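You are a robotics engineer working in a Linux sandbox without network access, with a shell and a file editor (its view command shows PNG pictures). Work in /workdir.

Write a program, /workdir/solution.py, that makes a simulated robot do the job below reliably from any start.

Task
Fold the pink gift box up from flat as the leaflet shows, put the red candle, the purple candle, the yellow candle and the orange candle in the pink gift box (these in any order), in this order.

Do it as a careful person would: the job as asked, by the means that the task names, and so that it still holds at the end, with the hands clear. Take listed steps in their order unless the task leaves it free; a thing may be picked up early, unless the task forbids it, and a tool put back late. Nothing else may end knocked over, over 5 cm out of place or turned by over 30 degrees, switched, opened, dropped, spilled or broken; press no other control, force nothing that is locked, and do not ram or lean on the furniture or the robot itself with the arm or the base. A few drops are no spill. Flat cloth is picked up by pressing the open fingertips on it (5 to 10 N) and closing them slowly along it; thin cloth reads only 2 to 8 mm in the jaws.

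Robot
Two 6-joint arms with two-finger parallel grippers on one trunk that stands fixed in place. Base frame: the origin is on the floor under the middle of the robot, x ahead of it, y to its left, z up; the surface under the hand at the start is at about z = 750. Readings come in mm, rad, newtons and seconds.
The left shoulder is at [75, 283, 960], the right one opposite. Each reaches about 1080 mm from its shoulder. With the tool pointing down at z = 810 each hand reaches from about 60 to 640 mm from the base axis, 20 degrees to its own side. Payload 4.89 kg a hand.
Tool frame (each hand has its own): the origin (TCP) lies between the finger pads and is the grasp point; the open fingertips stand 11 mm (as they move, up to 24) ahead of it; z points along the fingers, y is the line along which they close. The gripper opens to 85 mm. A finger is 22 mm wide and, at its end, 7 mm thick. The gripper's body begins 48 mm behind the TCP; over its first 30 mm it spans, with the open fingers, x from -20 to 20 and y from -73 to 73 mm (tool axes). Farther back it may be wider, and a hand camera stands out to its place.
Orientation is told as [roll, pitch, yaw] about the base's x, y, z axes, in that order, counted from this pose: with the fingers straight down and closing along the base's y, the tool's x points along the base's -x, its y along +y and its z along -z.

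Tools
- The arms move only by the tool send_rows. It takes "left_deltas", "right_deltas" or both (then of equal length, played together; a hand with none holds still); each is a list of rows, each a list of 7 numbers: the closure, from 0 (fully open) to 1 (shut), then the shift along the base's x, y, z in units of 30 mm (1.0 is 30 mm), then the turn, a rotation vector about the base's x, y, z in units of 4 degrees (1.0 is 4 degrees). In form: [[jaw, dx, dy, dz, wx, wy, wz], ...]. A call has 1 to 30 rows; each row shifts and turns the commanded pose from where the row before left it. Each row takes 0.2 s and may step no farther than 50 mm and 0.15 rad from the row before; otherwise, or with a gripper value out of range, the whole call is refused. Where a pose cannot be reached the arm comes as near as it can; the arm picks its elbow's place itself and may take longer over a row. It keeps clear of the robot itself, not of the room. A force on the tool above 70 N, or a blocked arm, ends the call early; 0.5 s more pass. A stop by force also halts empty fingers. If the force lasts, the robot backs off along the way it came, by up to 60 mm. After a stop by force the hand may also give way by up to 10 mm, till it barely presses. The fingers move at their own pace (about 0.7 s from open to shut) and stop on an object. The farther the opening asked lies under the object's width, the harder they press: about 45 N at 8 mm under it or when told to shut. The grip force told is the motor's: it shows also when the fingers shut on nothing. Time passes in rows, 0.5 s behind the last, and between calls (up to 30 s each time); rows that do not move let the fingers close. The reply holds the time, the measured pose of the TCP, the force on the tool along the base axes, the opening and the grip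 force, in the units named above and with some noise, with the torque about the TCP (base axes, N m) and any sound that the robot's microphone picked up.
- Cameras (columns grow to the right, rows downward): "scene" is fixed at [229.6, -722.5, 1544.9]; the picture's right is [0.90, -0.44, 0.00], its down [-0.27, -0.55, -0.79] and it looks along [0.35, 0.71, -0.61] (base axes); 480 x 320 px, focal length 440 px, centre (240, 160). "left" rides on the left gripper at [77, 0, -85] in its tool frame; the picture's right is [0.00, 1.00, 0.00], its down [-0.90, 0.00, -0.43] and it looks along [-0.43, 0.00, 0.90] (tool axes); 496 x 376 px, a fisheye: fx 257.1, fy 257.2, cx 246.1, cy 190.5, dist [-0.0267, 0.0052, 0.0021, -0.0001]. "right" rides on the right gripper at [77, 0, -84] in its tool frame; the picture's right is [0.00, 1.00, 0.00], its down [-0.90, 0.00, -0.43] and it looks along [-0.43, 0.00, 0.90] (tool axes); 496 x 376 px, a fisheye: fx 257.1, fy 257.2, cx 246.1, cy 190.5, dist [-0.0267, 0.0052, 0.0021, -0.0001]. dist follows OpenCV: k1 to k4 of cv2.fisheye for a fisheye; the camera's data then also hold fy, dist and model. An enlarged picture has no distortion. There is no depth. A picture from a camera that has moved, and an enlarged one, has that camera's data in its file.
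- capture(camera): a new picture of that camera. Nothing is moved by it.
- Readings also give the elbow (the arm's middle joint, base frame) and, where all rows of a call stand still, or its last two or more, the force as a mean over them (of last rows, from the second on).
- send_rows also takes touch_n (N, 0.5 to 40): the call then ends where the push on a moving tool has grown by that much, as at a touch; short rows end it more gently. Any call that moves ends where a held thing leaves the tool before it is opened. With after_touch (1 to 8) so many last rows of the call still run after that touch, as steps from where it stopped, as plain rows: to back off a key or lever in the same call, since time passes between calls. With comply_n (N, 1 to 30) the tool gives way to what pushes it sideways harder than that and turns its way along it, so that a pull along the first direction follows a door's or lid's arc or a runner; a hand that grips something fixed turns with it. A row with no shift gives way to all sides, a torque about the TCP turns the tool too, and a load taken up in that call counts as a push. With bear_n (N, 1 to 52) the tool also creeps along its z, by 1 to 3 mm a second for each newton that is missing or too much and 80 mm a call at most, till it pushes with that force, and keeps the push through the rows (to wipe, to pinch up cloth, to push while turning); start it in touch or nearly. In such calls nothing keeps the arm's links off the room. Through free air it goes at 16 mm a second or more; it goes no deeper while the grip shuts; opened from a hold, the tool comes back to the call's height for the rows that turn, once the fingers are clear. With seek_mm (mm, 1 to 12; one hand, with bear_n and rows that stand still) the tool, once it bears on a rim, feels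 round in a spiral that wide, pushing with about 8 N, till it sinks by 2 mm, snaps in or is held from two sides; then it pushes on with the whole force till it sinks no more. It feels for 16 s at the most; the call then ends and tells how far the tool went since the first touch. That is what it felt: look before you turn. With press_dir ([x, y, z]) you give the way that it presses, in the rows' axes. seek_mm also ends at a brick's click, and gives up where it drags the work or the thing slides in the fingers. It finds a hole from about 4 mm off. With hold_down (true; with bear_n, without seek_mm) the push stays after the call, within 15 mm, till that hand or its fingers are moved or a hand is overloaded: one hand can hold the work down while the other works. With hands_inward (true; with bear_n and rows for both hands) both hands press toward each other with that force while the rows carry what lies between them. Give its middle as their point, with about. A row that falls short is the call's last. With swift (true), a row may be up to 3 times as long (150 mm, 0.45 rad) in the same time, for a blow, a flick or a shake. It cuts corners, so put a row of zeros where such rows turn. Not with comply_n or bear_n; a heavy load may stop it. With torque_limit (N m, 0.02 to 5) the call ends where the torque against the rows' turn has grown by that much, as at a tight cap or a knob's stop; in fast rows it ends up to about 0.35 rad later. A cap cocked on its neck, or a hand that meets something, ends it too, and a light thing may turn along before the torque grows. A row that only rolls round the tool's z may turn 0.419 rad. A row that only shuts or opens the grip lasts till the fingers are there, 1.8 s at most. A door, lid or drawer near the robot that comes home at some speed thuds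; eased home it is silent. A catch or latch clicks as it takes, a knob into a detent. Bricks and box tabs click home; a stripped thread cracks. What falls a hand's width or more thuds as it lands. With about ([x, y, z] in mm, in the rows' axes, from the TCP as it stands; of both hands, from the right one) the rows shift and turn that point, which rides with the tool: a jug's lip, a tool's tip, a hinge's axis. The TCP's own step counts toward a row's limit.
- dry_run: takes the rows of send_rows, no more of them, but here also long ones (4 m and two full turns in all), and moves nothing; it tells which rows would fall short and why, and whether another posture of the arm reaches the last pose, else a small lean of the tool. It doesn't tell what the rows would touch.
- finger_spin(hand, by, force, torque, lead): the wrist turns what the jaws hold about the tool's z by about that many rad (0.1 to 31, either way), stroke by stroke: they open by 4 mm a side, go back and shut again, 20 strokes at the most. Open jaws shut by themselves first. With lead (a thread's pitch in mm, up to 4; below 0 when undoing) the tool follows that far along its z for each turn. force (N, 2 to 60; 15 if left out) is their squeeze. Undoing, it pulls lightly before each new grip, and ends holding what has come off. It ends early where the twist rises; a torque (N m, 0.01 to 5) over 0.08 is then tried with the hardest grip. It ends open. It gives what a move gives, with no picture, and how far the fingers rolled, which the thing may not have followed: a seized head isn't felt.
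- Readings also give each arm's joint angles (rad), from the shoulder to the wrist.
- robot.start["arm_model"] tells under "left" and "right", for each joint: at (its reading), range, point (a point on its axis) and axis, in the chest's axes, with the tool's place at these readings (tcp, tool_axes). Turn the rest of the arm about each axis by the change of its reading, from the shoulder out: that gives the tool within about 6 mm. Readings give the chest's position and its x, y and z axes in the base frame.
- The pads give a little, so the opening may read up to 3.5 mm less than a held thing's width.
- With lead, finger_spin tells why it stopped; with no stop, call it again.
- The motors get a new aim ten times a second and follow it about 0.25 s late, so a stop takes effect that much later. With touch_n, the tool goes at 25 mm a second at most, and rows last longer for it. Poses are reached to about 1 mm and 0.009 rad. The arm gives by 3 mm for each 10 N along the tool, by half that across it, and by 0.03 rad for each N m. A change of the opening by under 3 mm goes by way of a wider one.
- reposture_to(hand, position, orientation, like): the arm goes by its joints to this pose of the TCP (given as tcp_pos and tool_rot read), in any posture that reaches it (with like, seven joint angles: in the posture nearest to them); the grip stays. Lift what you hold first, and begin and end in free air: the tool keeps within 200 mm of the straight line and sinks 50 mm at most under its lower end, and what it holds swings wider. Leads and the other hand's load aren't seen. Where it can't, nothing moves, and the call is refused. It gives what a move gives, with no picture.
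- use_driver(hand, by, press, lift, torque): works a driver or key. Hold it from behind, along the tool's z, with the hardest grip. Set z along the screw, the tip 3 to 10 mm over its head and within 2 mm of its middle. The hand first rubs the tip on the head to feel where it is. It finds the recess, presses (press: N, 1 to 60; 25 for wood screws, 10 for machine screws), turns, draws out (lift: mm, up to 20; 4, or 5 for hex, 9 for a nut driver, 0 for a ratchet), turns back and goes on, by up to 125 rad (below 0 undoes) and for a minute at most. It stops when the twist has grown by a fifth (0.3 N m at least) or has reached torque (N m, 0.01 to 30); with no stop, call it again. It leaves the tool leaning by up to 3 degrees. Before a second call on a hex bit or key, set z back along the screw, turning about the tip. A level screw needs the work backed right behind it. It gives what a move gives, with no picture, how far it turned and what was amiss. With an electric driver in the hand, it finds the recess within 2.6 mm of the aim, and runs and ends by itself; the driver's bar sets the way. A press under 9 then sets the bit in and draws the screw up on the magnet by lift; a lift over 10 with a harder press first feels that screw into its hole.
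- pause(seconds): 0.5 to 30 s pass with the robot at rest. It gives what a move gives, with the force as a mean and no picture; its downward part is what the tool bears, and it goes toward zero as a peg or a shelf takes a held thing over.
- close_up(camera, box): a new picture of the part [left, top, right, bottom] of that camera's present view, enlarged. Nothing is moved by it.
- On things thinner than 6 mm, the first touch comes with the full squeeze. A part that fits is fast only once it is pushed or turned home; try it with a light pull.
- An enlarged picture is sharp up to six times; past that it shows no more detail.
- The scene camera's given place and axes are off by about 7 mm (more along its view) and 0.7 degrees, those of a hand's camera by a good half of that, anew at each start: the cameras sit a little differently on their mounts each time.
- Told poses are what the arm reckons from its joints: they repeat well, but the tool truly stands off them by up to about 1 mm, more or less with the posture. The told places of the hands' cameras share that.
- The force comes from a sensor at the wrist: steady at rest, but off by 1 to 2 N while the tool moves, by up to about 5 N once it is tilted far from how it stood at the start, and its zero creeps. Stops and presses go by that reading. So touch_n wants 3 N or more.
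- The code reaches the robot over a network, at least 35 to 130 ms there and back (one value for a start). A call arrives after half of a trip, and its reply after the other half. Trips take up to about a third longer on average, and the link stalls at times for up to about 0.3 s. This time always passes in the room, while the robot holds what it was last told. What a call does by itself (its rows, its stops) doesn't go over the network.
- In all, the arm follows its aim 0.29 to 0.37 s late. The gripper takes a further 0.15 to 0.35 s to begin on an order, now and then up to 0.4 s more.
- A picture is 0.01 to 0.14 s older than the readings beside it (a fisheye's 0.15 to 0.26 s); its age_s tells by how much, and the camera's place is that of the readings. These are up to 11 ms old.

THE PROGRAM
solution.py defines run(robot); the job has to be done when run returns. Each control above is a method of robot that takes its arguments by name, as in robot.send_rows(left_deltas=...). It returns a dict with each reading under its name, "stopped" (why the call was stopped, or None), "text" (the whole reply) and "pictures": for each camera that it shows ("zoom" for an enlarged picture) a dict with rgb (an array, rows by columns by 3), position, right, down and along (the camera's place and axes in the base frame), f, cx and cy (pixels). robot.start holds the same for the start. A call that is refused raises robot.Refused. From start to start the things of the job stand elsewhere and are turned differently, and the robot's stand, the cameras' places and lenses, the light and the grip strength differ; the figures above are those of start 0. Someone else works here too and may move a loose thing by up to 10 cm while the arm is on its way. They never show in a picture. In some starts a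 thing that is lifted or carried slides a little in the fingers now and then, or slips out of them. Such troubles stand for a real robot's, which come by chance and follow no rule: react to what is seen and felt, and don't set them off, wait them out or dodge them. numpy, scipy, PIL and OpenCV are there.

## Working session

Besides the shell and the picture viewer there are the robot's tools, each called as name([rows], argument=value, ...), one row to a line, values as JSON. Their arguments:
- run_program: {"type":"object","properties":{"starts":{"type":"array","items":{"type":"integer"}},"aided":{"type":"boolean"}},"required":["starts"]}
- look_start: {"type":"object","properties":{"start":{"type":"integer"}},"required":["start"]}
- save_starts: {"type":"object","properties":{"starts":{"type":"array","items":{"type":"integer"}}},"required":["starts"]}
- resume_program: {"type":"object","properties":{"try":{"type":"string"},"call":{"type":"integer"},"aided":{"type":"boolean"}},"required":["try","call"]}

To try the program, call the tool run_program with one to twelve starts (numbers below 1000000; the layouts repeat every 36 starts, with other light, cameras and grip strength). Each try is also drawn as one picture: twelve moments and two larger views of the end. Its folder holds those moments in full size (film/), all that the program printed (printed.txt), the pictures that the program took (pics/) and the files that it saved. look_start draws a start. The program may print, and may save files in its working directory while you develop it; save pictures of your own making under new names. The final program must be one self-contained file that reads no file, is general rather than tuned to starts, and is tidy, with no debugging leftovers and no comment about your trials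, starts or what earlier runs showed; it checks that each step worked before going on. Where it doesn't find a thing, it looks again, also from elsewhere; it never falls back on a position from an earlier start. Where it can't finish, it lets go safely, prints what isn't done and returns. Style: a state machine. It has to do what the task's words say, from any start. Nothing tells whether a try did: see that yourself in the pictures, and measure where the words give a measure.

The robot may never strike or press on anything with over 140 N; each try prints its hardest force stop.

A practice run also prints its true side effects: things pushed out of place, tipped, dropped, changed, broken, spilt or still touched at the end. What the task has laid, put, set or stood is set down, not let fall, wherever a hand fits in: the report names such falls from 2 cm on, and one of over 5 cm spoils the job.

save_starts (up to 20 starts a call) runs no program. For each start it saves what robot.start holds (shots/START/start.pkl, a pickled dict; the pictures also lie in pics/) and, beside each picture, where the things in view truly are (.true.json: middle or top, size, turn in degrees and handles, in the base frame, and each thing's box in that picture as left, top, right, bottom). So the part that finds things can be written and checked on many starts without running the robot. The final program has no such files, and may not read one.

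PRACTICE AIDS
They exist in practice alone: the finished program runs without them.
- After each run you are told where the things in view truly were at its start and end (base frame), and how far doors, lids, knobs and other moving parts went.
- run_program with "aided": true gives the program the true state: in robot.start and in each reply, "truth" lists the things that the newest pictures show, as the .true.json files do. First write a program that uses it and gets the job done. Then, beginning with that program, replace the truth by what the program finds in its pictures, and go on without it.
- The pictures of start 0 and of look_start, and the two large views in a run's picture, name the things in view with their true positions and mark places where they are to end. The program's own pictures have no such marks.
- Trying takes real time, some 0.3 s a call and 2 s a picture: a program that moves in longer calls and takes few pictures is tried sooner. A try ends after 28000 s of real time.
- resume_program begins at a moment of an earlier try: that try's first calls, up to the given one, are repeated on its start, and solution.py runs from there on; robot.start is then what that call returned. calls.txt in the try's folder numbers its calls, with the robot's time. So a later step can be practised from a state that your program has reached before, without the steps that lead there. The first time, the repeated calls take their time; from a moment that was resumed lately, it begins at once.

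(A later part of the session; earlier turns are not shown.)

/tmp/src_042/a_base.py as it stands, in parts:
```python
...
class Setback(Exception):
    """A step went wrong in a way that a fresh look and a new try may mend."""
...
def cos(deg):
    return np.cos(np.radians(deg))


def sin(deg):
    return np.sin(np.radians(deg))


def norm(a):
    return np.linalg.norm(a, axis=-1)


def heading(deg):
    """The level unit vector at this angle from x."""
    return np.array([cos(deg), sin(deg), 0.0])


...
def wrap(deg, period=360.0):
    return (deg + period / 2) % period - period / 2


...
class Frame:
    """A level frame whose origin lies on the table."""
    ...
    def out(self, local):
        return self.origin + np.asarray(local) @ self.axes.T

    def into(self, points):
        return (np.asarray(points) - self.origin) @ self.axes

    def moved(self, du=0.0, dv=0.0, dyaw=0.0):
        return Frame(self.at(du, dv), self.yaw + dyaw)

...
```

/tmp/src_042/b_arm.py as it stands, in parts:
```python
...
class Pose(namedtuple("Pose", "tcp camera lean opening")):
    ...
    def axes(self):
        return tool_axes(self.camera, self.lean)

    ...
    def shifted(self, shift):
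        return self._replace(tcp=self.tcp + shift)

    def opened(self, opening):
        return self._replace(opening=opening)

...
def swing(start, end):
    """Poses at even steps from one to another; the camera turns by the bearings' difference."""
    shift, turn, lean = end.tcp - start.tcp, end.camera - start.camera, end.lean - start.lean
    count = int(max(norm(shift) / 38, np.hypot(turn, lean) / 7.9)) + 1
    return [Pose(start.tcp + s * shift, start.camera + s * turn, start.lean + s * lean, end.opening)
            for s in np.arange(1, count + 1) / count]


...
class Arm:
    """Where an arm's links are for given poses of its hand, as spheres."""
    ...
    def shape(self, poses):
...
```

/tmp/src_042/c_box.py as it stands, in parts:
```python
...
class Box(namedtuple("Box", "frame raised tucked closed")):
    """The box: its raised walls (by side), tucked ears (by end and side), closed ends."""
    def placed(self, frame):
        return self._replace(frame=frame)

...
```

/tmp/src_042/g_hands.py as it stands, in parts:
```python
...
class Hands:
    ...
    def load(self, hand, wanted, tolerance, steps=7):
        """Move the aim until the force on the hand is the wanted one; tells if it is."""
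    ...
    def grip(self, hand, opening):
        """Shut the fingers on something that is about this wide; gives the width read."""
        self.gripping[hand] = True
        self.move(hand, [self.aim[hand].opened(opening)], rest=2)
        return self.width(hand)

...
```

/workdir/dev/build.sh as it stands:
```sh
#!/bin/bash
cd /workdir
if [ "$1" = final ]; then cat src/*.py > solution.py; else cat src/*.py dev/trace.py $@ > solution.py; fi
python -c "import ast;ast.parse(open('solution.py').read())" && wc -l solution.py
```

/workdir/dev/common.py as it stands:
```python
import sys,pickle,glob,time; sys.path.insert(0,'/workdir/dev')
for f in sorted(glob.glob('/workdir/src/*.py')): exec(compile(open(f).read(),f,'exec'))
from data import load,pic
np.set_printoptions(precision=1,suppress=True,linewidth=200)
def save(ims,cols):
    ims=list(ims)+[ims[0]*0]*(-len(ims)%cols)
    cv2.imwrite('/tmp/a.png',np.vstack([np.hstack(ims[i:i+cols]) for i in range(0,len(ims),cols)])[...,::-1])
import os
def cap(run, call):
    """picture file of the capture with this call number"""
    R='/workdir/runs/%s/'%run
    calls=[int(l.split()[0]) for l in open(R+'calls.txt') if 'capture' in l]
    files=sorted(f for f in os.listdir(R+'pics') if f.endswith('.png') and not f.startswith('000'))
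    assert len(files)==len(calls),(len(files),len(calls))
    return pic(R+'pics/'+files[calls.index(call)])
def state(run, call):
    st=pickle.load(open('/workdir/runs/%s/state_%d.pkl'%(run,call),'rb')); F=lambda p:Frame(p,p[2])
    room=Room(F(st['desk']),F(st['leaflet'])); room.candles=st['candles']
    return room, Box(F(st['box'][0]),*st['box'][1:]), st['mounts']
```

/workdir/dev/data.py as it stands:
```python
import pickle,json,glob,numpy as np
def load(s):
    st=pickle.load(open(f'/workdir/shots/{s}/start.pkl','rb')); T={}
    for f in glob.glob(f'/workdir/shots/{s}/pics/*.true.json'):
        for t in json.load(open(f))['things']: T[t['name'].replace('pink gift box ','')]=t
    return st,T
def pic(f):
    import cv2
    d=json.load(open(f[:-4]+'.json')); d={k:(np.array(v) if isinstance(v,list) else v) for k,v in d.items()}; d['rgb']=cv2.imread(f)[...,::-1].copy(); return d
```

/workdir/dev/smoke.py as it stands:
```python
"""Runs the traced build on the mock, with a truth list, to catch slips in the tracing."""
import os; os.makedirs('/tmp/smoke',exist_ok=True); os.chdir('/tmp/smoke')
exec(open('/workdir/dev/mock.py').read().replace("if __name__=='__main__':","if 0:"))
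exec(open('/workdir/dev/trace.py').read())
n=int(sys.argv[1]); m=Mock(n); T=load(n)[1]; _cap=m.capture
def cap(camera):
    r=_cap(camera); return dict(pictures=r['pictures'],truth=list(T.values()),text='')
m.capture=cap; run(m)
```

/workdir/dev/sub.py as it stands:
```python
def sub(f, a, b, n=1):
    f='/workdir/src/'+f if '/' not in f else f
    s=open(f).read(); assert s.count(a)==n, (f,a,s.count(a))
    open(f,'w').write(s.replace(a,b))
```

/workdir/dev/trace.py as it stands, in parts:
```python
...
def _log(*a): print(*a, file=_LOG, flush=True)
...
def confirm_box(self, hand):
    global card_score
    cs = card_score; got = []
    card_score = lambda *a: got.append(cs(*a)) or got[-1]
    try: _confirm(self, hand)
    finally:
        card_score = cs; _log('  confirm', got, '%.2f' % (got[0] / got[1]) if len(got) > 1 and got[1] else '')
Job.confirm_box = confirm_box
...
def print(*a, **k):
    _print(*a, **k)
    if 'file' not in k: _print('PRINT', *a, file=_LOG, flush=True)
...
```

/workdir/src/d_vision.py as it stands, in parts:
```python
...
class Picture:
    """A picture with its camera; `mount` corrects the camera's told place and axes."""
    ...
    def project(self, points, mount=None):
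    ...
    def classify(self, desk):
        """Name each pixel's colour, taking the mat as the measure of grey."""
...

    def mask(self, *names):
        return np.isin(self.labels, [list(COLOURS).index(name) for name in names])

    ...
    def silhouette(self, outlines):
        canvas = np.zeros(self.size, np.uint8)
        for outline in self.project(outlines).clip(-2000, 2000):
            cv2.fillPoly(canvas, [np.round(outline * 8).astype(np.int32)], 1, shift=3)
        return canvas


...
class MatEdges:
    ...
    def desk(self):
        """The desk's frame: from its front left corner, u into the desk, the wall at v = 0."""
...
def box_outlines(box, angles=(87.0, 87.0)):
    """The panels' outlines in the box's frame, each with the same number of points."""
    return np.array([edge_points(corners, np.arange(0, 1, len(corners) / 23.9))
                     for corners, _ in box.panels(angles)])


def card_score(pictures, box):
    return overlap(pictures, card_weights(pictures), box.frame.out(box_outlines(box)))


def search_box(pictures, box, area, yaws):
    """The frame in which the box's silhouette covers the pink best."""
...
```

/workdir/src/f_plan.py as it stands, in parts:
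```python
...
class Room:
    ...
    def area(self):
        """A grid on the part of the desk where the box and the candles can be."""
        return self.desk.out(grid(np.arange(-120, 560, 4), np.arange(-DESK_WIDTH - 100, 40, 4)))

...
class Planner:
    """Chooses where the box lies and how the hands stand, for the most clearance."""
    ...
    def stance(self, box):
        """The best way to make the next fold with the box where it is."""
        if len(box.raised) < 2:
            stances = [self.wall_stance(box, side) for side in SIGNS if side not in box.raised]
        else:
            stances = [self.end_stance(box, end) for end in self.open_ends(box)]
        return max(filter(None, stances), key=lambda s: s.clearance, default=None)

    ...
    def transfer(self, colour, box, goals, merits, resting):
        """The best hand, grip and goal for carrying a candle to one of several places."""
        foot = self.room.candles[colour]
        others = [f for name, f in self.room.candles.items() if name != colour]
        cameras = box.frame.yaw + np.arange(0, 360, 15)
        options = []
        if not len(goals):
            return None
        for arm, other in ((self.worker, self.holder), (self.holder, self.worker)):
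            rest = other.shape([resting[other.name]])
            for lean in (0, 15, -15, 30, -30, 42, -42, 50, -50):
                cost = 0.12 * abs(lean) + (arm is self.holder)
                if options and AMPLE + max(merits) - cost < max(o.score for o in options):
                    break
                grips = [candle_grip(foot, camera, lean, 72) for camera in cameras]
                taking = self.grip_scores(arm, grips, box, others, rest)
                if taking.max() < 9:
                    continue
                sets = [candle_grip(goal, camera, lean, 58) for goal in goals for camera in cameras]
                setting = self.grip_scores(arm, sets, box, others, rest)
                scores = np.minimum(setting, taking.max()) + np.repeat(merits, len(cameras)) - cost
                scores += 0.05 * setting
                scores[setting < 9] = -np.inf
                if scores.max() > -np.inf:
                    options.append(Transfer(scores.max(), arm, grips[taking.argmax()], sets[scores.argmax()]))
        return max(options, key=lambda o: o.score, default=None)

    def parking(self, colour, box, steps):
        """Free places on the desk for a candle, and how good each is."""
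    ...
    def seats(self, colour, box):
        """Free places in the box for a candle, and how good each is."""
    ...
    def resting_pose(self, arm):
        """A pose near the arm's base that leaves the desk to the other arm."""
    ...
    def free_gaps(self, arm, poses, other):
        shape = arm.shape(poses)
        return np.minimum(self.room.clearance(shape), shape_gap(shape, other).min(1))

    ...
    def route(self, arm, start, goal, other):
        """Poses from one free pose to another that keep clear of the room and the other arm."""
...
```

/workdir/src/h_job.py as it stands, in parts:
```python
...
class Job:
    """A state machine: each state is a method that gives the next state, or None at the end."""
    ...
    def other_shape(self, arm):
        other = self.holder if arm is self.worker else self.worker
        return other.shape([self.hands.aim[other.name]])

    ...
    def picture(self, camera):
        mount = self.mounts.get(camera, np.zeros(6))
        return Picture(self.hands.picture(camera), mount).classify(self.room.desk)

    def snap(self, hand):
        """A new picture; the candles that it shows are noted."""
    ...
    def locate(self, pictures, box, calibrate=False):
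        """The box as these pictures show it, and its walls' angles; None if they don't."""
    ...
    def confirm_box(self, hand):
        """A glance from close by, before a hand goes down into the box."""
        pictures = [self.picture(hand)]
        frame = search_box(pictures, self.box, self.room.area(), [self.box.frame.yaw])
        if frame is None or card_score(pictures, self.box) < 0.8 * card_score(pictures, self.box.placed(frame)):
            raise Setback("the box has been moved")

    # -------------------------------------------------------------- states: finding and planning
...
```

```bash
cd /workdir && cat > /tmp/e.py <<'E'
exec(open('/workdir/dev/sub.py').read())
sub('h_job.py','''        pictures = [self.picture(hand)]
        frame = search_box(pictures, self.box, self.room.area(), [self.box.frame.yaw])
        if frame is None or card_score(pictures, self.box) < 0.8 * card_score(pictures, self.box.placed(frame)):
            raise Setback("the box has been moved")
''','''        pictures, frame = [self.picture(hand)], self.box.frame
        beside_it = [self.box.placed(Frame(frame.origin + r * heading(a), frame.yaw))
                     for r in (20, 45, 80) for a in range(0, 360, 30)]
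        if max(card_score(pictures, box) for box in beside_it) > card_score(pictures, self.box) + 1500:
            raise Setback("the box has been moved")
''')
E
python /tmp/e.py; python - <<'E'
import re
s=open('/workdir/dev/trace.py').read()
s=s.replace("""_log('  confirm', got, '%.2f' % (got[0] / got[1]) if len(got) > 1 and got[1] else '')""","""_log('  confirm gain', max(got[:-1]) - got[-1] if len(got) > 1 else got)""")
open('/workdir/dev/trace.py','w').write(s)
E
cat > /tmp/v4.py <<'E'
exec(open('/workdir/dev/common.py').read())
room,box,mounts=state('045_start14',531)
st,T=load(14)
W,H=Arm('right',st),Arm('left',st); P=Planner(room,W,H); rest={a.name:P.resting_pose(a) for a in (W,H)}
print('seat',P.transfer('red',box,*P.seats('red',box),rest))
t=P.transfer('red',box,*P.parking('red',box,[]),rest); print(t.arm.name,t.score,t.grip,t.goal, room.desk.into(t.goal.tcp))
other=H.shape([rest['left']])
a,b=t.grip.opened(48).shifted(70*Z),t.goal.opened(48).shifted(70*Z)
print(P.free_gaps(t.arm,[a,b],other))
try: r=P.route(t.arm,a,b,other); print(P.free_gaps(t.arm,r,other))
except Setback as e: print(e)
print(P.free_gaps(t.arm,swing(a,b),other))
E
python /tmp/v4.py
```

```text
seat None
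right 31.14897249579998 Pose(tcp=array([1094.6, -254.4,  780.1]), camera=np.float64(19.42015574221515), lean=-50, opening=72) Pose(tcp=array([ 900.3, -237.4,  780.1]), camera=np.float64(274.4201557422152), lean=-50, opening=58) [ 259.5 -206.3   30.1]
[22. 22.]
no free way for the right arm
[ 22.  22.  22.  22. -60. -60. -60. -60. -60. -60. -60. -60. -60. -60. -60. -60. -60. -60. -60. -60. -60. -60. -60. -60. -60. -60. -60. -60. -60. -60. -60. -60.  22.]
```

```bash
cd /workdir && for s in 17 18; do echo == $s; grep -E "lock:|STATE fold_flap" runs/045_start$s/log.txt | sed -E 's/<fold_flap:[0-9]+<_run_code:88//; s/(bw|fw|lbe|lfe|rbe|rfe)=[-0-9]+ //g; s/stroke:[0-9]+<//' | cut -c1-200; done; grep -E "STATE|plan" runs/045_start18/log.txt | cut -c1-150 | grep -v "decide\|look"
```

```text
== 17
STATE fold_flap #131 t327
   #146 t376.6 lock:1577<fold_flap:1600 W [-94.5   1.1  31.9] [1.2 0.9 2.4] w9.2 H [-0.4  0.7 36.6] riw=108 row=90 rwt=72  
   #147 t378.8 lock:1578<fold_flap:1600 W [-94.    1.4  30.9] [ 0.2  0.7 -0.5] w20.0 H [-0.2  0.7 36.8] riw=102 row=90 rwt=76  
   #148 t380.3 lock:1579<fold_flap:1600 W [-94.4   1.4  96.6] [ 0.   0.4 -0.5] w20.0 H [ 0.   0.9 36. ] riw=102 row=90 rwt=77  
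   #149 t381.8 lock:1580<fold_flap:1600 W [-92.    1.4  90.7] [-0.1  0.2 -0.1] w0.0 H [-0.2  0.8 36.5] riw=102 row=90 rwt=77  
   #150 t385.1 lock:1581<fold_flap:1600 W [-91.9   1.6  80.1] [-2.6  1.8 14.5] w0.0 H [ 0.8 -0.  36.2] riw=96 row=90 rwt=83 click, click 
   #151 t386.8 shift:1176<load:1184<lock:1582 W [-90.9   1.5  79.2] [-2.6  0.7 18.2] w0.0 H [ 1.  -0.2 35.9] riw=90 row=90 rwt=89  
   #152 t388.3 shift:1176<load:1184<lock:1582 W [-90.9   1.6  79.1] [ 0.   0.9 18.6] w0.0 H [ 0.8 -0.2 35.9] riw=90 row=90 rwt=90  
   #153 t389.6 lock:1584<fold_flap:1600 W [-91.7   1.3 104.6] [ 0.4  0.1 -1. ] w0.0 H [-0.4  1.  36.4] riw=90 row=89 rwt=90  
STATE fold_flap #191 t493
   #207 t548.3 lock:1577<fold_flap:1600 W [96.3  1.5 32.6] [ 0.8 -2.8  2.7] w9.2 H [-1.1  0.3 37. ] liw=109 low=90 lwt=71 riw=90 row=89 rwt=90  
   #208 t550.5 lock:1578<fold_flap:1600 W [94.5  1.8 30.5] [ 0.8 -0.8 -0.2] w20.0 H [-1.   0.3 37. ] liw=102 low=90 lwt=77 riw=90 row=89 rwt=90  
   #209 t552.0 lock:1579<fold_flap:1600 W [94.1  1.5 96.3] [ 0.5  0.  -0.4] w20.0 H [-1.2  0.6 36.7] liw=102 low=90 lwt=78 riw=90 row=89 rwt=90  
   #210 t553.5 lock:1580<fold_flap:1600 W [92.   1.5 90.2] [ 0.8 -0.2  0.3] w0.0 H [-1.1  0.6 37.1] liw=101 low=90 lwt=78 riw=90 row=89 rwt=90  
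   #211 t556.8 lock:1581<fold_flap:1600 W [91.8  2.  79.8] [-3.   1.1 14.8] w0.0 H [-0.   0.2 36.3] liw=96 low=89 lwt=83 riw=90 row=89 rwt=90 click, click 
   #212 t558.5 shift:1176<load:1184<lock:1582 W [91.6  2.1 79.3] [-2.9 -0.4 16.5] w0.0 H [ 0.2  0.1 36.3] liw=92 low=89 lwt=88 riw=90 row=89 rwt=90  
   #213 t560.0 shift:1176<load:1184<lock:1582 W [91.4  1.9 78.8] [-0.6 -0.1 17.9] w0.0 H [ 0.2  0.  36.2] liw=87 low=90 lwt=92 riw=90 row=89 rwt=90  
   #214 t561.3 lock:1584<fold_flap:1600 W [ 91.7   1.3 104.2] [ 1.1 -0.7 -0.7] w0.0 H [-0.8  0.9 36.8] liw=87 low=90 lwt=92 riw=90 row=89 rwt=90  
== 18
STATE fold_flap #170 t456
   #191 t512.8 lock:1577<fold_flap:1600 W [94.5 -1.2 31.7] [-0.4 -2.5  2.7] w9.2 H [ 1.2  0.3 38.4] riw=109 row=90 rwt=71  
   #192 t514.8 lock:1578<fold_flap:1600 W [94.7 -1.1 30.4] [ 0.1 -0.3 -0.3] w20.4 H [ 0.7 -0.  38.4] riw=102 row=90 rwt=77  
   #193 t516.4 lock:1579<fold_flap:1600 W [94.9 -1.1 96.5] [-0.5  0.  -0.2] w20.4 H [ 0.8  0.2 38.8] riw=101 row=90 rwt=78  
   #194 t517.9 lock:1580<fold_flap:1600 W [92.2 -0.9 90.5] [-0.1 -0.1 -0.1] w0.0 H [ 0.4  0.4 38.5] riw=101 row=90 rwt=78  
   #195 t521.1 lock:1581<fold_flap:1600 W [92.5 -1.1 79.6] [-2.8  0.3 13.9] w0.0 H [ 1.4  0.9 37.4] riw=96 row=90 rwt=83 click, click 
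   #196 t522.8 shift:1176<load:1184<lock:1582 W [92.5 -1.1 79.1] [-1.1  0.  17.9] w0.0 H [ 1.7  0.9 37.2] riw=92 row=90 rwt=88  
   #197 t524.2 shift:1176<load:1184<lock:1582 W [92.5 -1.1 79.1] [-1.  -0.1 18.5] w0.0 H [ 1.8  1.  37.2] riw=91 row=90 rwt=88  
   #198 t525.5 lock:1584<fold_flap:1600 W [ 92.1  -0.9 105.1] [ 0.   0.2 -0.8] w0.0 H [ 1.1  0.3 37.7] riw=91 row=89 rwt=88  
STATE fold_flap #275 t744
   #290 t792.2 lock:1577<fold_flap:1600 W [-95.2   1.4  29.7] [-0.6  3.  -0.7] w9.6 H [ 0.9 -0.8 36.8] liw=109 low=90 lwt=72 riw=92 row=89 rwt=88  
   #291 t793.9 lock:1578<fold_flap:1600 W [-93.6   1.   30.3] [-0.2  0.3 -1. ] w19.6 H [ 1.1 -0.3 36.5] liw=102 low=90 lwt=76 riw=92 row=89 rwt=88  
   #292 t795.3 lock:1579<fold_flap:1600 W [-94.1   1.   96.6] [-0.2  0.4 -0.7] w19.6 H [ 1.  -0.5 36.2] liw=102 low=90 lwt=77 riw=92 row=89 rwt=88  
   #293 t796.8 lock:1580<fold_flap:1600 W [-90.8   1.2  90.6] [ 0.1  0.2 -0.4] w0.0 H [ 0.7 -0.6 36.4] liw=102 low=90 lwt=77 riw=92 row=89 rwt=88  
   #294 t800.0 lock:1581<fold_flap:1600 W [-90.5   1.7  79.1] [-1.6  0.1 14.4] w0.0 H [ 1.6 -0.2 35.3] liw=93 low=90 lwt=86 riw=92 row=89 rwt=88 click, click 
   #295 t801.7 shift:1176<load:1184<lock:1582 W [-90.8   1.7  78.5] [-1.5 -0.8 16.6] w0.0 H [ 1.9  0.  35. ] liw=88 low=89 lwt=91 riw=92 row=89 rwt=88  
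   #296 t803.1 shift:1176<load:1184<lock:1582 W [-90.6   1.7  78. ] [-0.8 -0.2 18.9] w0.0 H [ 1.9  0.1 35. ] liw=86 low=90 lwt=95 riw=92 row=89 rwt=88  
   #297 t804.4 lock:1584<fold_flap:1600 W [-91.1   1.1 104.7] [ 0.1  0.3 -0.9] w0.0 H [ 1.  -0.7 35.6] liw=85 low=90 lwt=94 riw=92 row=89 rwt=88  
STATE survey #0 t0
  plan ('wall', 1) c21 move [0. 0. 0.] None pin [-60.   -8.    7.8] cam 177 lean 27 [-60  15] real 0.4
STATE clear #7 t18
  plan ('wall', 1) c21 move [0. 0. 0.] None pin [-60.   -8.    7.8] cam 177 lean 27 [-60  15] real 0.3
STATE clear #22 t63
  plan ('wall', 1) c21 move [0. 0. 0.] None pin [-60.   -8.    7.8] cam 177 lean 27 [-60  15] real 0.3
STATE pin #37 t106
STATE fold_wall #46 t130
  plan ('wall', -1) c21 move [0. 0. 0.] None pin [-60.    8.    7.8] cam 178 lean 27 [-30   0] real 0.2
STATE clear #71 t190
  plan ('wall', -1) c21 move [0. 0. 0.] None pin [-60.    8.    7.8] cam 178 lean 27 [-30   0] real 0.1
STATE pin #86 t237
STATE fold_wall #96 t262
  plan ('end', 1) c10 move [  7.6 -96.2   0. ] (1, 180) pin [-15.    0.    6.6] cam -180 lean 20 [] real 15.0
STATE drag #118 t317
  plan ('end', 1) c22 move [ -0.6 -26.1   0. ] (1, 180) pin [-15.    0.    6.6] cam -180 lean 20 [] real 2.2
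STATE drag #128 t354
  plan ('end', 1) c22 move [0. 0. 0.] None pin [-15.    0.    6.6] cam -180 lean 20 [] real 0.2
STATE pin #138 t377
STATE fold_ears #146 t398
STATE fold_flap #170 t456
  plan ('end', -1) c22 move [   1.1    0.1 -170. ] (1, 180) pin [15.   0.   6.6] cam 0 lean 20 [] real 0.5
STATE drag #203 t539
  plan ('end', -1) c22 move [0. 0. 0.] None pin [15.   0.   6.6] cam 0 lean 20 [] real 0.2
STATE pin #214 t565
  plan ('end', -1) c22 move [0. 0. 0.] None pin [15.  -0.   6.6] cam 0 lean 20 [] real 0.2
STATE pin #226 t598
  plan ('end', -1) c22 move [0. 0. 0.] None pin [15.   0.   6.6] cam 0 lean 20 [] real 0.3
STATE pin #237 t628
  plan ('end', -1) c22 move [0. 0. 0.] None pin [15.   0.   6.6] cam 0 lean 20 [] real 0.2
STATE pin #254 t681
STATE fold_ears #263 t703
STATE fold_flap #275 t744
STATE pack #302 t816
STATE pack #318 t846
STATE pack #334 t876
STATE pack #350 t907
STATE pack #366 t940
STATE finish #366 t940
```

```bash
cd /workdir && awk '/STATE pin #214/,/STATE fold_ears #263/' runs/045_start18/log.txt | sed -E 's/<_run_code:88//; s/(bw|fw|lbe|lfe|rbe|rfe|riw|row|rwt)=[-0-9]+ //g; s/stroke:[0-9]+<//' | grep -v candles | cut -c1-210
```

```text
STATE pin #214 t565
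   #215 t567.6 travel:1258<view:1295<view_box:1304 W [  8.8  97.8 255.3] [-0.1  0.1 -0.3] w0.0 H [ 0.5 -0.5  0.4]  
   #216 t574.6 travel:1258<press:1457<pin:1474 W [  8.7  97.9 255.4] [-0.2  0.3 -0.7] w0.0 H [-0.4  0.5 -0.2]  
   #217 t579.5 press:1458<pin:1474 W [  8.7  97.9 255.4] [ 0.1 -0.1 -0.9] w0.0 H [-0.2  0.6  0.4]  
   #218 t581.9 press:1460<pin:1474 W [  8.8  97.2 255.7] [ 0.3  0.1 -0.1] w0.0 H [-4.  -1.4 19.5]  
   #219 t584.0 shift:1176<load:1184<press:1461 W [  8.8  97.  255.9] [ 0.3  0.1 -0.4] w0.0 H [-4.2 -3.3 29.6]  
   #220 t585.6 shift:1176<load:1184<press:1461 W [  8.8  97.  255.9] [ 0.1  0.  -0.5] w0.0 H [-0.4  0.5 32.7]  
   #221 t587.1 shift:1176<load:1184<press:1461 W [  8.8  96.9 255.9] [ 0.1  0.1 -0.7] w0.0 H [-0.9  0.4 34.5]  
   #222 t588.5 shift:1176<load:1184<press:1461 W [  8.8  96.9 255.9] [ 0.   0.2 -0.6] w0.0 H [ 0.8 -0.2 35.8]  
  locate [-1, 1] [(1, -1), (1, 1)] [1] [721.8 272.9 -80.4] ang [91.5 89.3] n 38 score 10718 err [27.4  0.7] -0.6 age 0 
STATE look #223 t588
   #224 t596.2 travel:1258<withdraw:1264<look:1365 W [ 35.8  98.6 255.2] [-0.2  0.1 -0.2] w0.0 H [ 0.1 -0.7  0. ]  
   #225 t597.9 travel:1258<view:1295<view_box:1304 W [  0.1  48.5 255.4] [-0.6 -0.1 -0.6] w0.0 H [ 0.5 -1.4 -0.2]  
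  locate [-1, 1] [(1, -1), (1, 1)] [1] [726.2 245.3 -80.4] ang [92.6 90. ] n 81 score 21228 err [ 0.2 -0.2] -0.6 age 0 
STATE decide #226 t598
  plan ('end', -1) c22 move [0. 0. 0.] None pin [15.  -0.   6.6] cam 0 lean 20 [] real 0.2
STATE pin #226 t598
   #227 t601.0 travel:1258<view:1295<view_box:1304 W [  8.5  97.7 255.2] [ 0.1  0.  -0. ] w0.0 H [ 0.2 -1.3 -0.1]  
   #228 t607.2 travel:1258<press:1457<pin:1474 W [  8.3  97.9 255. ] [ 0.2 -0.1 -0.2] w0.0 H [ 0.  -0.5 -0.3]  
   #229 t611.3 press:1458<pin:1474 W [  8.4  97.9 255.1] [ 0.3 -0.1 -0.5] w0.0 H [ 0.4 -0.6 -0.1]  
   #230 t613.8 press:1460<pin:1474 W [  8.5  97.4 255.5] [ 0.4  0.1 -0.3] w0.0 H [-2.8  2.6 19.9]  
   #231 t615.6 shift:1176<load:1184<press:1461 W [  8.5  97.2 255.8] [ 0.1  0.2 -0.3] w0.0 H [-4.8 -1.8 28.2]  
   #232 t617.3 shift:1176<load:1184<press:1461 W [  8.5  97.1 255.8] [-0.   0.3 -0.3] w0.0 H [-1.7  0.4 32.7]  
   #233 t618.7 shift:1176<load:1184<press:1461 W [  8.6  97.1 255.9] [-0.1  0.4 -0.5] w0.0 H [-0.2 -0.5 35.6]  
  locate [-1, 1] [(1, -1), (1, 1)] [1] [720.3 274.9 -80.4] ang [91.5 89.2] n 35 score 10675 err [30.4  0.6] -0.6 age 0 
STATE look #234 t619
   #235 t626.5 travel:1258<withdraw:1264<look:1365 W [ 38.5  98.7 255.1] [-0.3  0.1 -0.2] w0.0 H [-0.2 -0.5  0.2]  
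   #236 t628.2 travel:1258<view:1295<view_box:1304 W [  0.6  48.8 254.9] [-0.7  0.1 -0.8] w0.0 H [ 0.3 -0.7  0.6]  
  locate [-1, 1] [(1, -1), (1, 1)] [1] [724.9 245.5 -80.6] ang [92.3 90.3] n 85 score 21196 err [ 1.5 -0.1] -0.4 age 0 
STATE decide #237 t628
  plan ('end', -1) c22 move [0. 0. 0.] None pin [15.   0.   6.6] cam 0 lean 20 [] real 0.3
STATE pin #237 t628
   #238 t631.5 travel:1258<view:1295<view_box:1304 W [  8.5  97.7 255.3] [ 0.3 -0.5 -0.3] w0.0 H [-0.2 -0.6  0. ]  
   #239 t638.4 travel:1258<press:1457<pin:1474 W [  8.9  97.7 255. ] [-0.4  0.3 -0.8] w0.0 H [-0.4 -0.1 -1.3]  
   #240 t642.5 press:1458<pin:1474 W [  8.9  97.7 255. ] [-0.3  0.6 -0.8] w0.0 H [-0.2  0.4  0.2]  
   #241 t644.9 press:1460<pin:1474 W [  8.9  97.3 255.5] [-0.3  0.  -0.4] w0.0 H [-2.7 -3.4 20.4]  
   #242 t646.8 shift:1176<load:1184<press:1461 W [  8.9  97.2 255.6] [-0.3  0.2 -0.2] w0.0 H [-1.5 -3.3 27.6]  
   #243 t648.4 shift:1176<load:1184<press:1461 W [  9.   97.  255.7] [-0.1  0.2  0. ] w0.0 H [-1.9 -1.5 33.3]  
   #244 t650.0 shift:1176<load:1184<press:1461 W [  8.9  97.  255.7] [-0.2  0.2 -0.1] w0.0 H [-0.4  1.3 35. ]  
   #245 t651.4 shift:1176<load:1184<press:1461 W [  9.   96.9 255.8] [ 0.   0.  -0.1] w0.0 H [-2.7 -2.  37. ]  
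   #246 t652.9 shift:1176<load:1184<press:1461 W [  8.9  97.  255.7] [ 0.  -0.1 -0.2] w0.0 H [ 1.5  0.5 36.2]  
  locate failed 24
   #248 t659.8 travel:1258<view:1295<view_box:1304 W [-33.  -31.5 286.2] [-0.2 -0.2 -0.4] w0.0 H [ 1.1  0.6 36.2]  
  locate [-1, 1] [(1, -1), (1, 1)] [1] [720.8 286.1 -79.1] ang [95.  87.2] n 32 score 8943 err [42.1 -3.8] -1.9 age 0 
STATE look #249 t660
   #250 t667.5 travel:1258<withdraw:1264<look:1365 W [  6.9 -33.6 285.4] [-0.2  0.4 -0.8] w0.0 H [ 0.1 -0.4 -0.3]  
   #251 t673.2 travel:1258<view:1295<view_box:1304 W [  0.6  49.3 254.9] [-0.6  0.1 -0.3] w0.0 H [ 0.2 -1.4 -0.3]  
  locate [-1, 1] [(1, -1), (1, 1)] [1] [724.5 244.3 -80.6] ang [92.2 89.6] n 84 score 21825 err [ 0.2 -0.6] -0.4 age 0 
   #253 t680.6 travel:1258<view:1295<view_box:1304 W [ -0.4 -45.  283.8] [ 0.   0.4 -0.3] w0.0 H [-0.4 -1.6 -0.3]  
  locate [-1, 1] [(1, -1), (1, 1)] [1] [726.  244.9 -80. ] ang [94.4 87.5] n 115 score 17547 err [ 0.5 -2.1] -1.0 age 0 
STATE decide #254 t681
  plan ('end', -1) c22 move [0. 0. 0.] None pin [15.   0.   6.6] cam 0 lean 20 [] real 0.2
STATE pin #254 t681
   #255 t684.0 travel:1258<view:1295<view_box:1304 W [ -8.6 -93.9 253.7] [-0.5  0.1 -0.6] w0.0 H [ 0.3 -1.5 -0.6]  
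   #256 t690.0 travel:1258<press:1457<pin:1474 W [ -8.8 -94.3 253.8] [-0.4  0.1 -1. ] w0.0 H [-0.6 -0.1 -0.3]  
   #257 t694.1 press:1458<pin:1474 W [ -8.7 -94.1 253.6] [-0.2  0.4 -0.5] w0.0 H [-0.   0.  -0.3]  
   #258 t696.5 press:1460<pin:1474 W [ -8.4 -94.7 254.2] [-0.5  0.6 -0.4] w0.0 H [-4.3 -6.4 19.1]  
   #259 t698.6 shift:1176<load:1184<press:1461 W [ -8.4 -94.8 254.3] [-0.7  0.5 -0.5] w0.0 H [-0.2 -0.6 26.8]  
   #260 t700.2 shift:1176<load:1184<press:1461 W [ -8.5 -95.  254.4] [-0.6  0.5 -0.5] w0.0 H [-2.3 -1.5 33.5]  
   #261 t701.7 shift:1176<load:1184<press:1461 W [ -8.5 -95.  254.5] [-0.5  0.4 -0.4] w0.0 H [-2.8 -1.8 35.3]  
   #262 t703.1 shift:1176<load:1184<press:1461 W [ -8.5 -95.  254.4] [-0.6  0.4 -0.3] w0.0 H [ 1.1  0.7 36.5]  
  locate [-1, 1] [(1, -1), (1, 1)] [1] [724.1 245.3 -80.5] ang [91.7 89.7] n 64 score 14337 err [ 1.3 -0.3] -0.5 age 0 
STATE fold_ears #263 t703
```

```bash
cd /workdir && cat >> dev/common.py <<'E'
PAL=np.array([(128,128,128),(200,190,160),(255,170,190),(160,90,90),(255,0,0),(130,0,200),(255,220,0),(255,120,0),(150,110,40),(0,200,200),(0,0,0)],np.uint8)
def draw(P,box,im=None,col=(0,255,0)):
    im=(P.data['rgb'] if im is None else im).copy()
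    for o in P.project(box.frame.out(box_outlines(box))): cv2.polylines(im,[(o*8).astype('i4')],True,col,1,cv2.LINE_AA,3)
    return im
E
cat > /tmp/v2.py <<'E'
exec(open('/workdir/dev/common.py').read())
room,box,mounts=state('045_start18',214)
ims=[]
for c in (223,249):
    P=Picture(cap('045_start18',c),mounts['left']).classify(room.desk)
    ims+=[draw(P,box),PAL[P.labels]]
    print([int(card_score([P],box.placed(box.frame.moved(du)))) for du in range(-50,20,10)])
save(ims,2)
E
python /tmp/v2.py
```

```text
[10595, 10529, 10678, 10639, 10436, 10244, 8647]
[8834, 8797, 8843, 8801, 8545, 8394, 7331]
```

View /tmp/a.png

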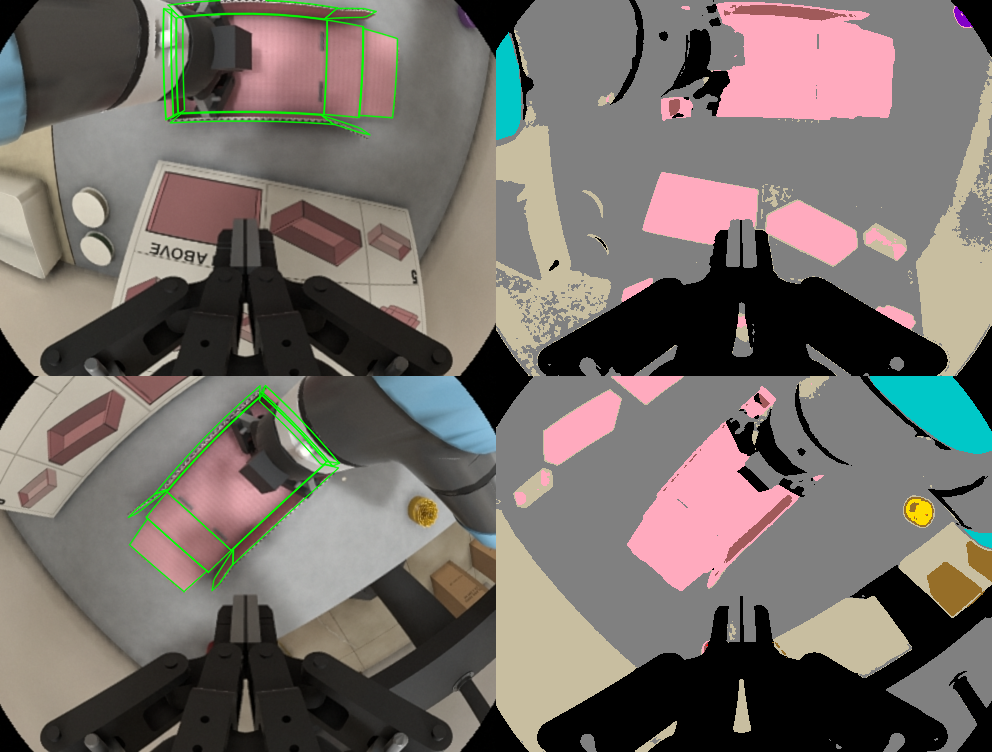

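```bash
cd /workdir && cat > /tmp/e.py <<'E'
exec(open('/workdir/dev/sub.py').read())
sub('d_vision.py','''    def mask(self, *names):
''','''    def hide(self, shape):
        """An arm is as grey as the mat, so the grey that it may cover is left unnamed."""
        centres, radii = shape.centres[0], shape.radii + 4
        sight = centres - self.position
        across = np.cross(sight, self.axes[:, 0])
        across, aside = (a * (radii / norm(a))[:, None] for a in (across, np.cross(sight, across)))
        discs = np.stack([centres + cos(a) * across + sin(a) * aside for a in range(0, 360, 20)], 1)
        ahead = sight @ self.axes[:, 2] > radii
        if ahead.any():
            self.labels[(self.silhouette(discs[ahead]) > 0) & self.mask("mat", "paint", "wood")] = -1
        return self

    def mask(self, *names):
''')
sub('h_job.py','''        mount = self.mounts.get(camera, np.zeros(6))
        return Picture(self.hands.picture(camera), mount).classify(self.room.desk)
''','''        mount = self.mounts.get(camera, np.zeros(6))
        picture = Picture(self.hands.picture(camera), mount).classify(self.room.desk)
        return picture.hide(self.other_shape(self.holder if camera == self.holder.name else self.worker))
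''')
sub('f_plan.py','''                scores += 0.05 * setting
''','''                turns = abs(wrap(cameras - cameras[taking.argmax()]))
                scores += 0.05 * setting - 0.002 * abs(lean) * np.tile(turns, len(goals))
''')
E
python /tmp/e.py; cat > /tmp/v5.py <<'E'
exec(open('/workdir/dev/common.py').read())
import re
run=sys.argv[1]; s=int(run.split('start')[1]); start,_=load(s%36)
L=open('/workdir/runs/%s/log.txt'%run).read().split('\n')
w=L[0].split()[1]; h='left' if w=='right' else 'right'; W,H=Arm(w,start),Arm(h,start)
name=''; ims=[]
for l in L:
    m=re.match(r'STATE (\w+) #(\d+)',l)
    if m:
        name,st=m[1],int(m[2])
        if name=='pin':
            room,box,mounts=state(run,st); pin=Planner(room,W,H).stance(box).pin
    m=re.match(r'\s+#(\d+) t',l)
    if m: last=int(m[1])
    if l.startswith('  candles') and name in('pin','fold_wall','fold_ears','fold_flap'):
        P=Picture(cap(run,last+1),mounts[w]).classify(room.desk).hide(H.shape([pin])); last+=1
        if s==18 and last in(223,249): ims.append(PAL[P.labels])
    m=re.match(r'  locate (\[.*?\]) (\[.*?\]) (\[.*?\]) \[(.*?)\].* n (\d+) score (\S+) err \[(.*?)\] (\S+)',l)
    if m and name in('pin','fold_wall','fold_ears','fold_flap'):
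        q=[float(x) for x in m[4].split()]; e=[float(x) for x in m[7].split()]; true=Frame(q,q[2]).moved(*e,float(m[8]))
        b=Box(box.frame,*(frozenset(eval(m[i])) for i in (1,2,3)))
        j=Job.__new__(Job); j.room=room; r=j.locate([P],b)
        print(s,name,last,'old',np.round(e),m[6],'new',r and (r[0].frame.into(true.origin)[:2].round(),round(card_score([P],r[0]))))
if ims: save(ims,2)
E
for r in 045_start18 045_start14 045_start9 042_start14 042_start2 045_start34; do OMP_NUM_THREADS=1 python /tmp/v5.py $r > /tmp/o_$r.txt 2>&1 & done; wait; cat /tmp/o_045_start18.txt; cat /tmp/o_04*.txt | grep -v "^18" | sed 's/array//' | awk '{print}' | grep -E "pin|Error" | cut -c1-90; python /tmp/v4.py | tail -3
```

```text
18 pin 46 old [-0.  0.] 34360 new (array([-0.,  0.]), 34916)
18 fold_wall 67 old [-0.  1.] 25292 new (array([-0.,  1.]), 25861)
18 pin 96 old [-1.  0.] 24641 new (array([-1.,  0.]), 25157)
18 fold_wall 114 old [-1.  0.] 20152 new (array([-1.,  0.]), 20681)
18 fold_wall 114 old [-1.  0.] 17393 new (array([-1., -0.]), 18012)
18 pin 146 old [-1.  1.] 9080 new (array([-1.,  1.]), 17329)
18 fold_ears 170 old [-1.  1.] 9445 new (array([-1.,  2.]), 16996)
18 fold_ears 170 old [-1.  1.] 9243 new (array([-1.,  2.]), 16731)
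18 fold_ears 170 old [-1.  1.] 9087 new (array([-1.,  2.]), 16622)
18 fold_ears 170 old [-1.  1.] 8898 new (array([-1.,  2.]), 16392)
18 fold_flap 200 old [-0.  1.] 4061 new (array([-0.,  2.]), 11540)
18 pin 223 old [27.  1.] 10718 new (array([-0., -1.]), 15380)
18 pin 234 old [30.  1.] 10675 new (array([ 0., -1.]), 15200)
18 pin 249 old [42. -4.] 8943 new (array([ 1., -3.]), 12380)
18 pin 263 old [ 1. -0.] 14337 new (array([ 1., -1.]), 16157)
18 fold_ears 275 old [-0. -3.] 10075 new (array([-0., -1.]), 14794)
18 fold_ears 275 old [-1. -4.] 9639 new (array([-0., -1.]), 14451)
18 fold_ears 275 old [-0. -3.] 9954 new (array([-0., -1.]), 14609)
18 fold_ears 275 old [-0. -2.] 9606 new (array([-0., -1.]), 14270)
18 fold_flap 299 old [-0. -1.] 8168 new (array([-0., -0.]), 10204)
14 pin 16 old [2. 0.] 31543 new (([2., 0.]), 33620)
14 pin 55 old [2. 0.] 29744 new (([1., 0.]), 29979)
14 pin 88 old [2. 0.] 12459 new (([2., 0.]), 16356)
14 pin 165 old [1. 2.] 11345 new (([1., 2.]), 11872)
14 pin 191 old [-0. -0.] 12484 new (([-0., -0.]), 12918)
2 pin 40 old [-0. -0.] 34109 new (([-0., -1.]), 34879)
2 pin 80 old [1. 0.] 23669 new (([1., 0.]), 24147)
2 pin 120 old [1. 4.] 18089 new (([1., 4.]), 19941)
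2 pin 193 old [0. 1.] 17406 new (([0., 1.]), 17992)
14 pin 16 old [1. 0.] 31474 new (([1., 0.]), 33514)
14 pin 56 old [0. 0.] 29349 new (([0., 0.]), 29741)
14 pin 87 old [ 2. -1.] 12090 new (([ 1., -4.]), 15615)
14 pin 170 old [1. 1.] 13415 new (([0., 1.]), 13968)
34 pin 31 old [-0.  0.] 28700 new (([-0.,  0.]), 31798)
34 pin 63 old [-0.  0.] 25626 new (([-0.,  0.]), 26446)
34 pin 103 old [-0.  0.] 12939 new (([-0.,  0.]), 16870)
34 pin 177 old [-0.  0.] 14201 new (([-1.,  1.]), 14960)
9 pin 15 old [ 1. -2.] 31069 new (([ 1., -2.]), 33734)
9 pin 45 old [ 1. -1.] 25382 new (([ 0., -1.]), 25970)
9 pin 74 old [-0. -0.] 10943 new (([ 0., -0.]), 16642)
9 pin 142 old [-1.  1.] 15608 new (([-2.,  1.]), 16232)
[22. 22.]
[22. 22. 22. 22. 22. 22.]
[22. 22. 22. 22. 22. 22.]
```

View /tmp/a.png

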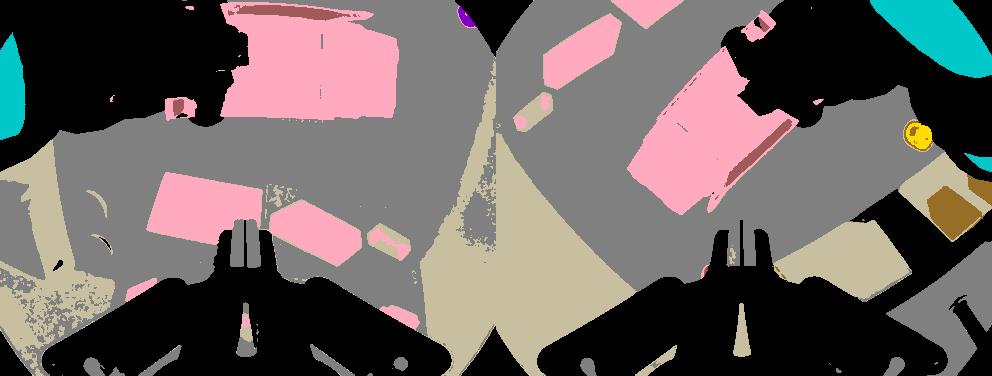

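```bash
cd /workdir && (python dev/smoke.py 25 2>&1 | tail -3) & cd /workdir; OMP_NUM_THREADS=1 python dev/mock.py 14 17 2>&1 | tail -8 | cut -c1-300; wait; dev/build.sh; nproc
```

```text
done
t 510.3499999999843 real 40
done
14 pwDpwpefCDpefkkkkk t563 calls 209 pics 40 real 51 reach 0@pack
done
17 CpwDpwpefDpefkkkkk t572 calls 210 pics 40 real 49 
1833 solution.py
2
```

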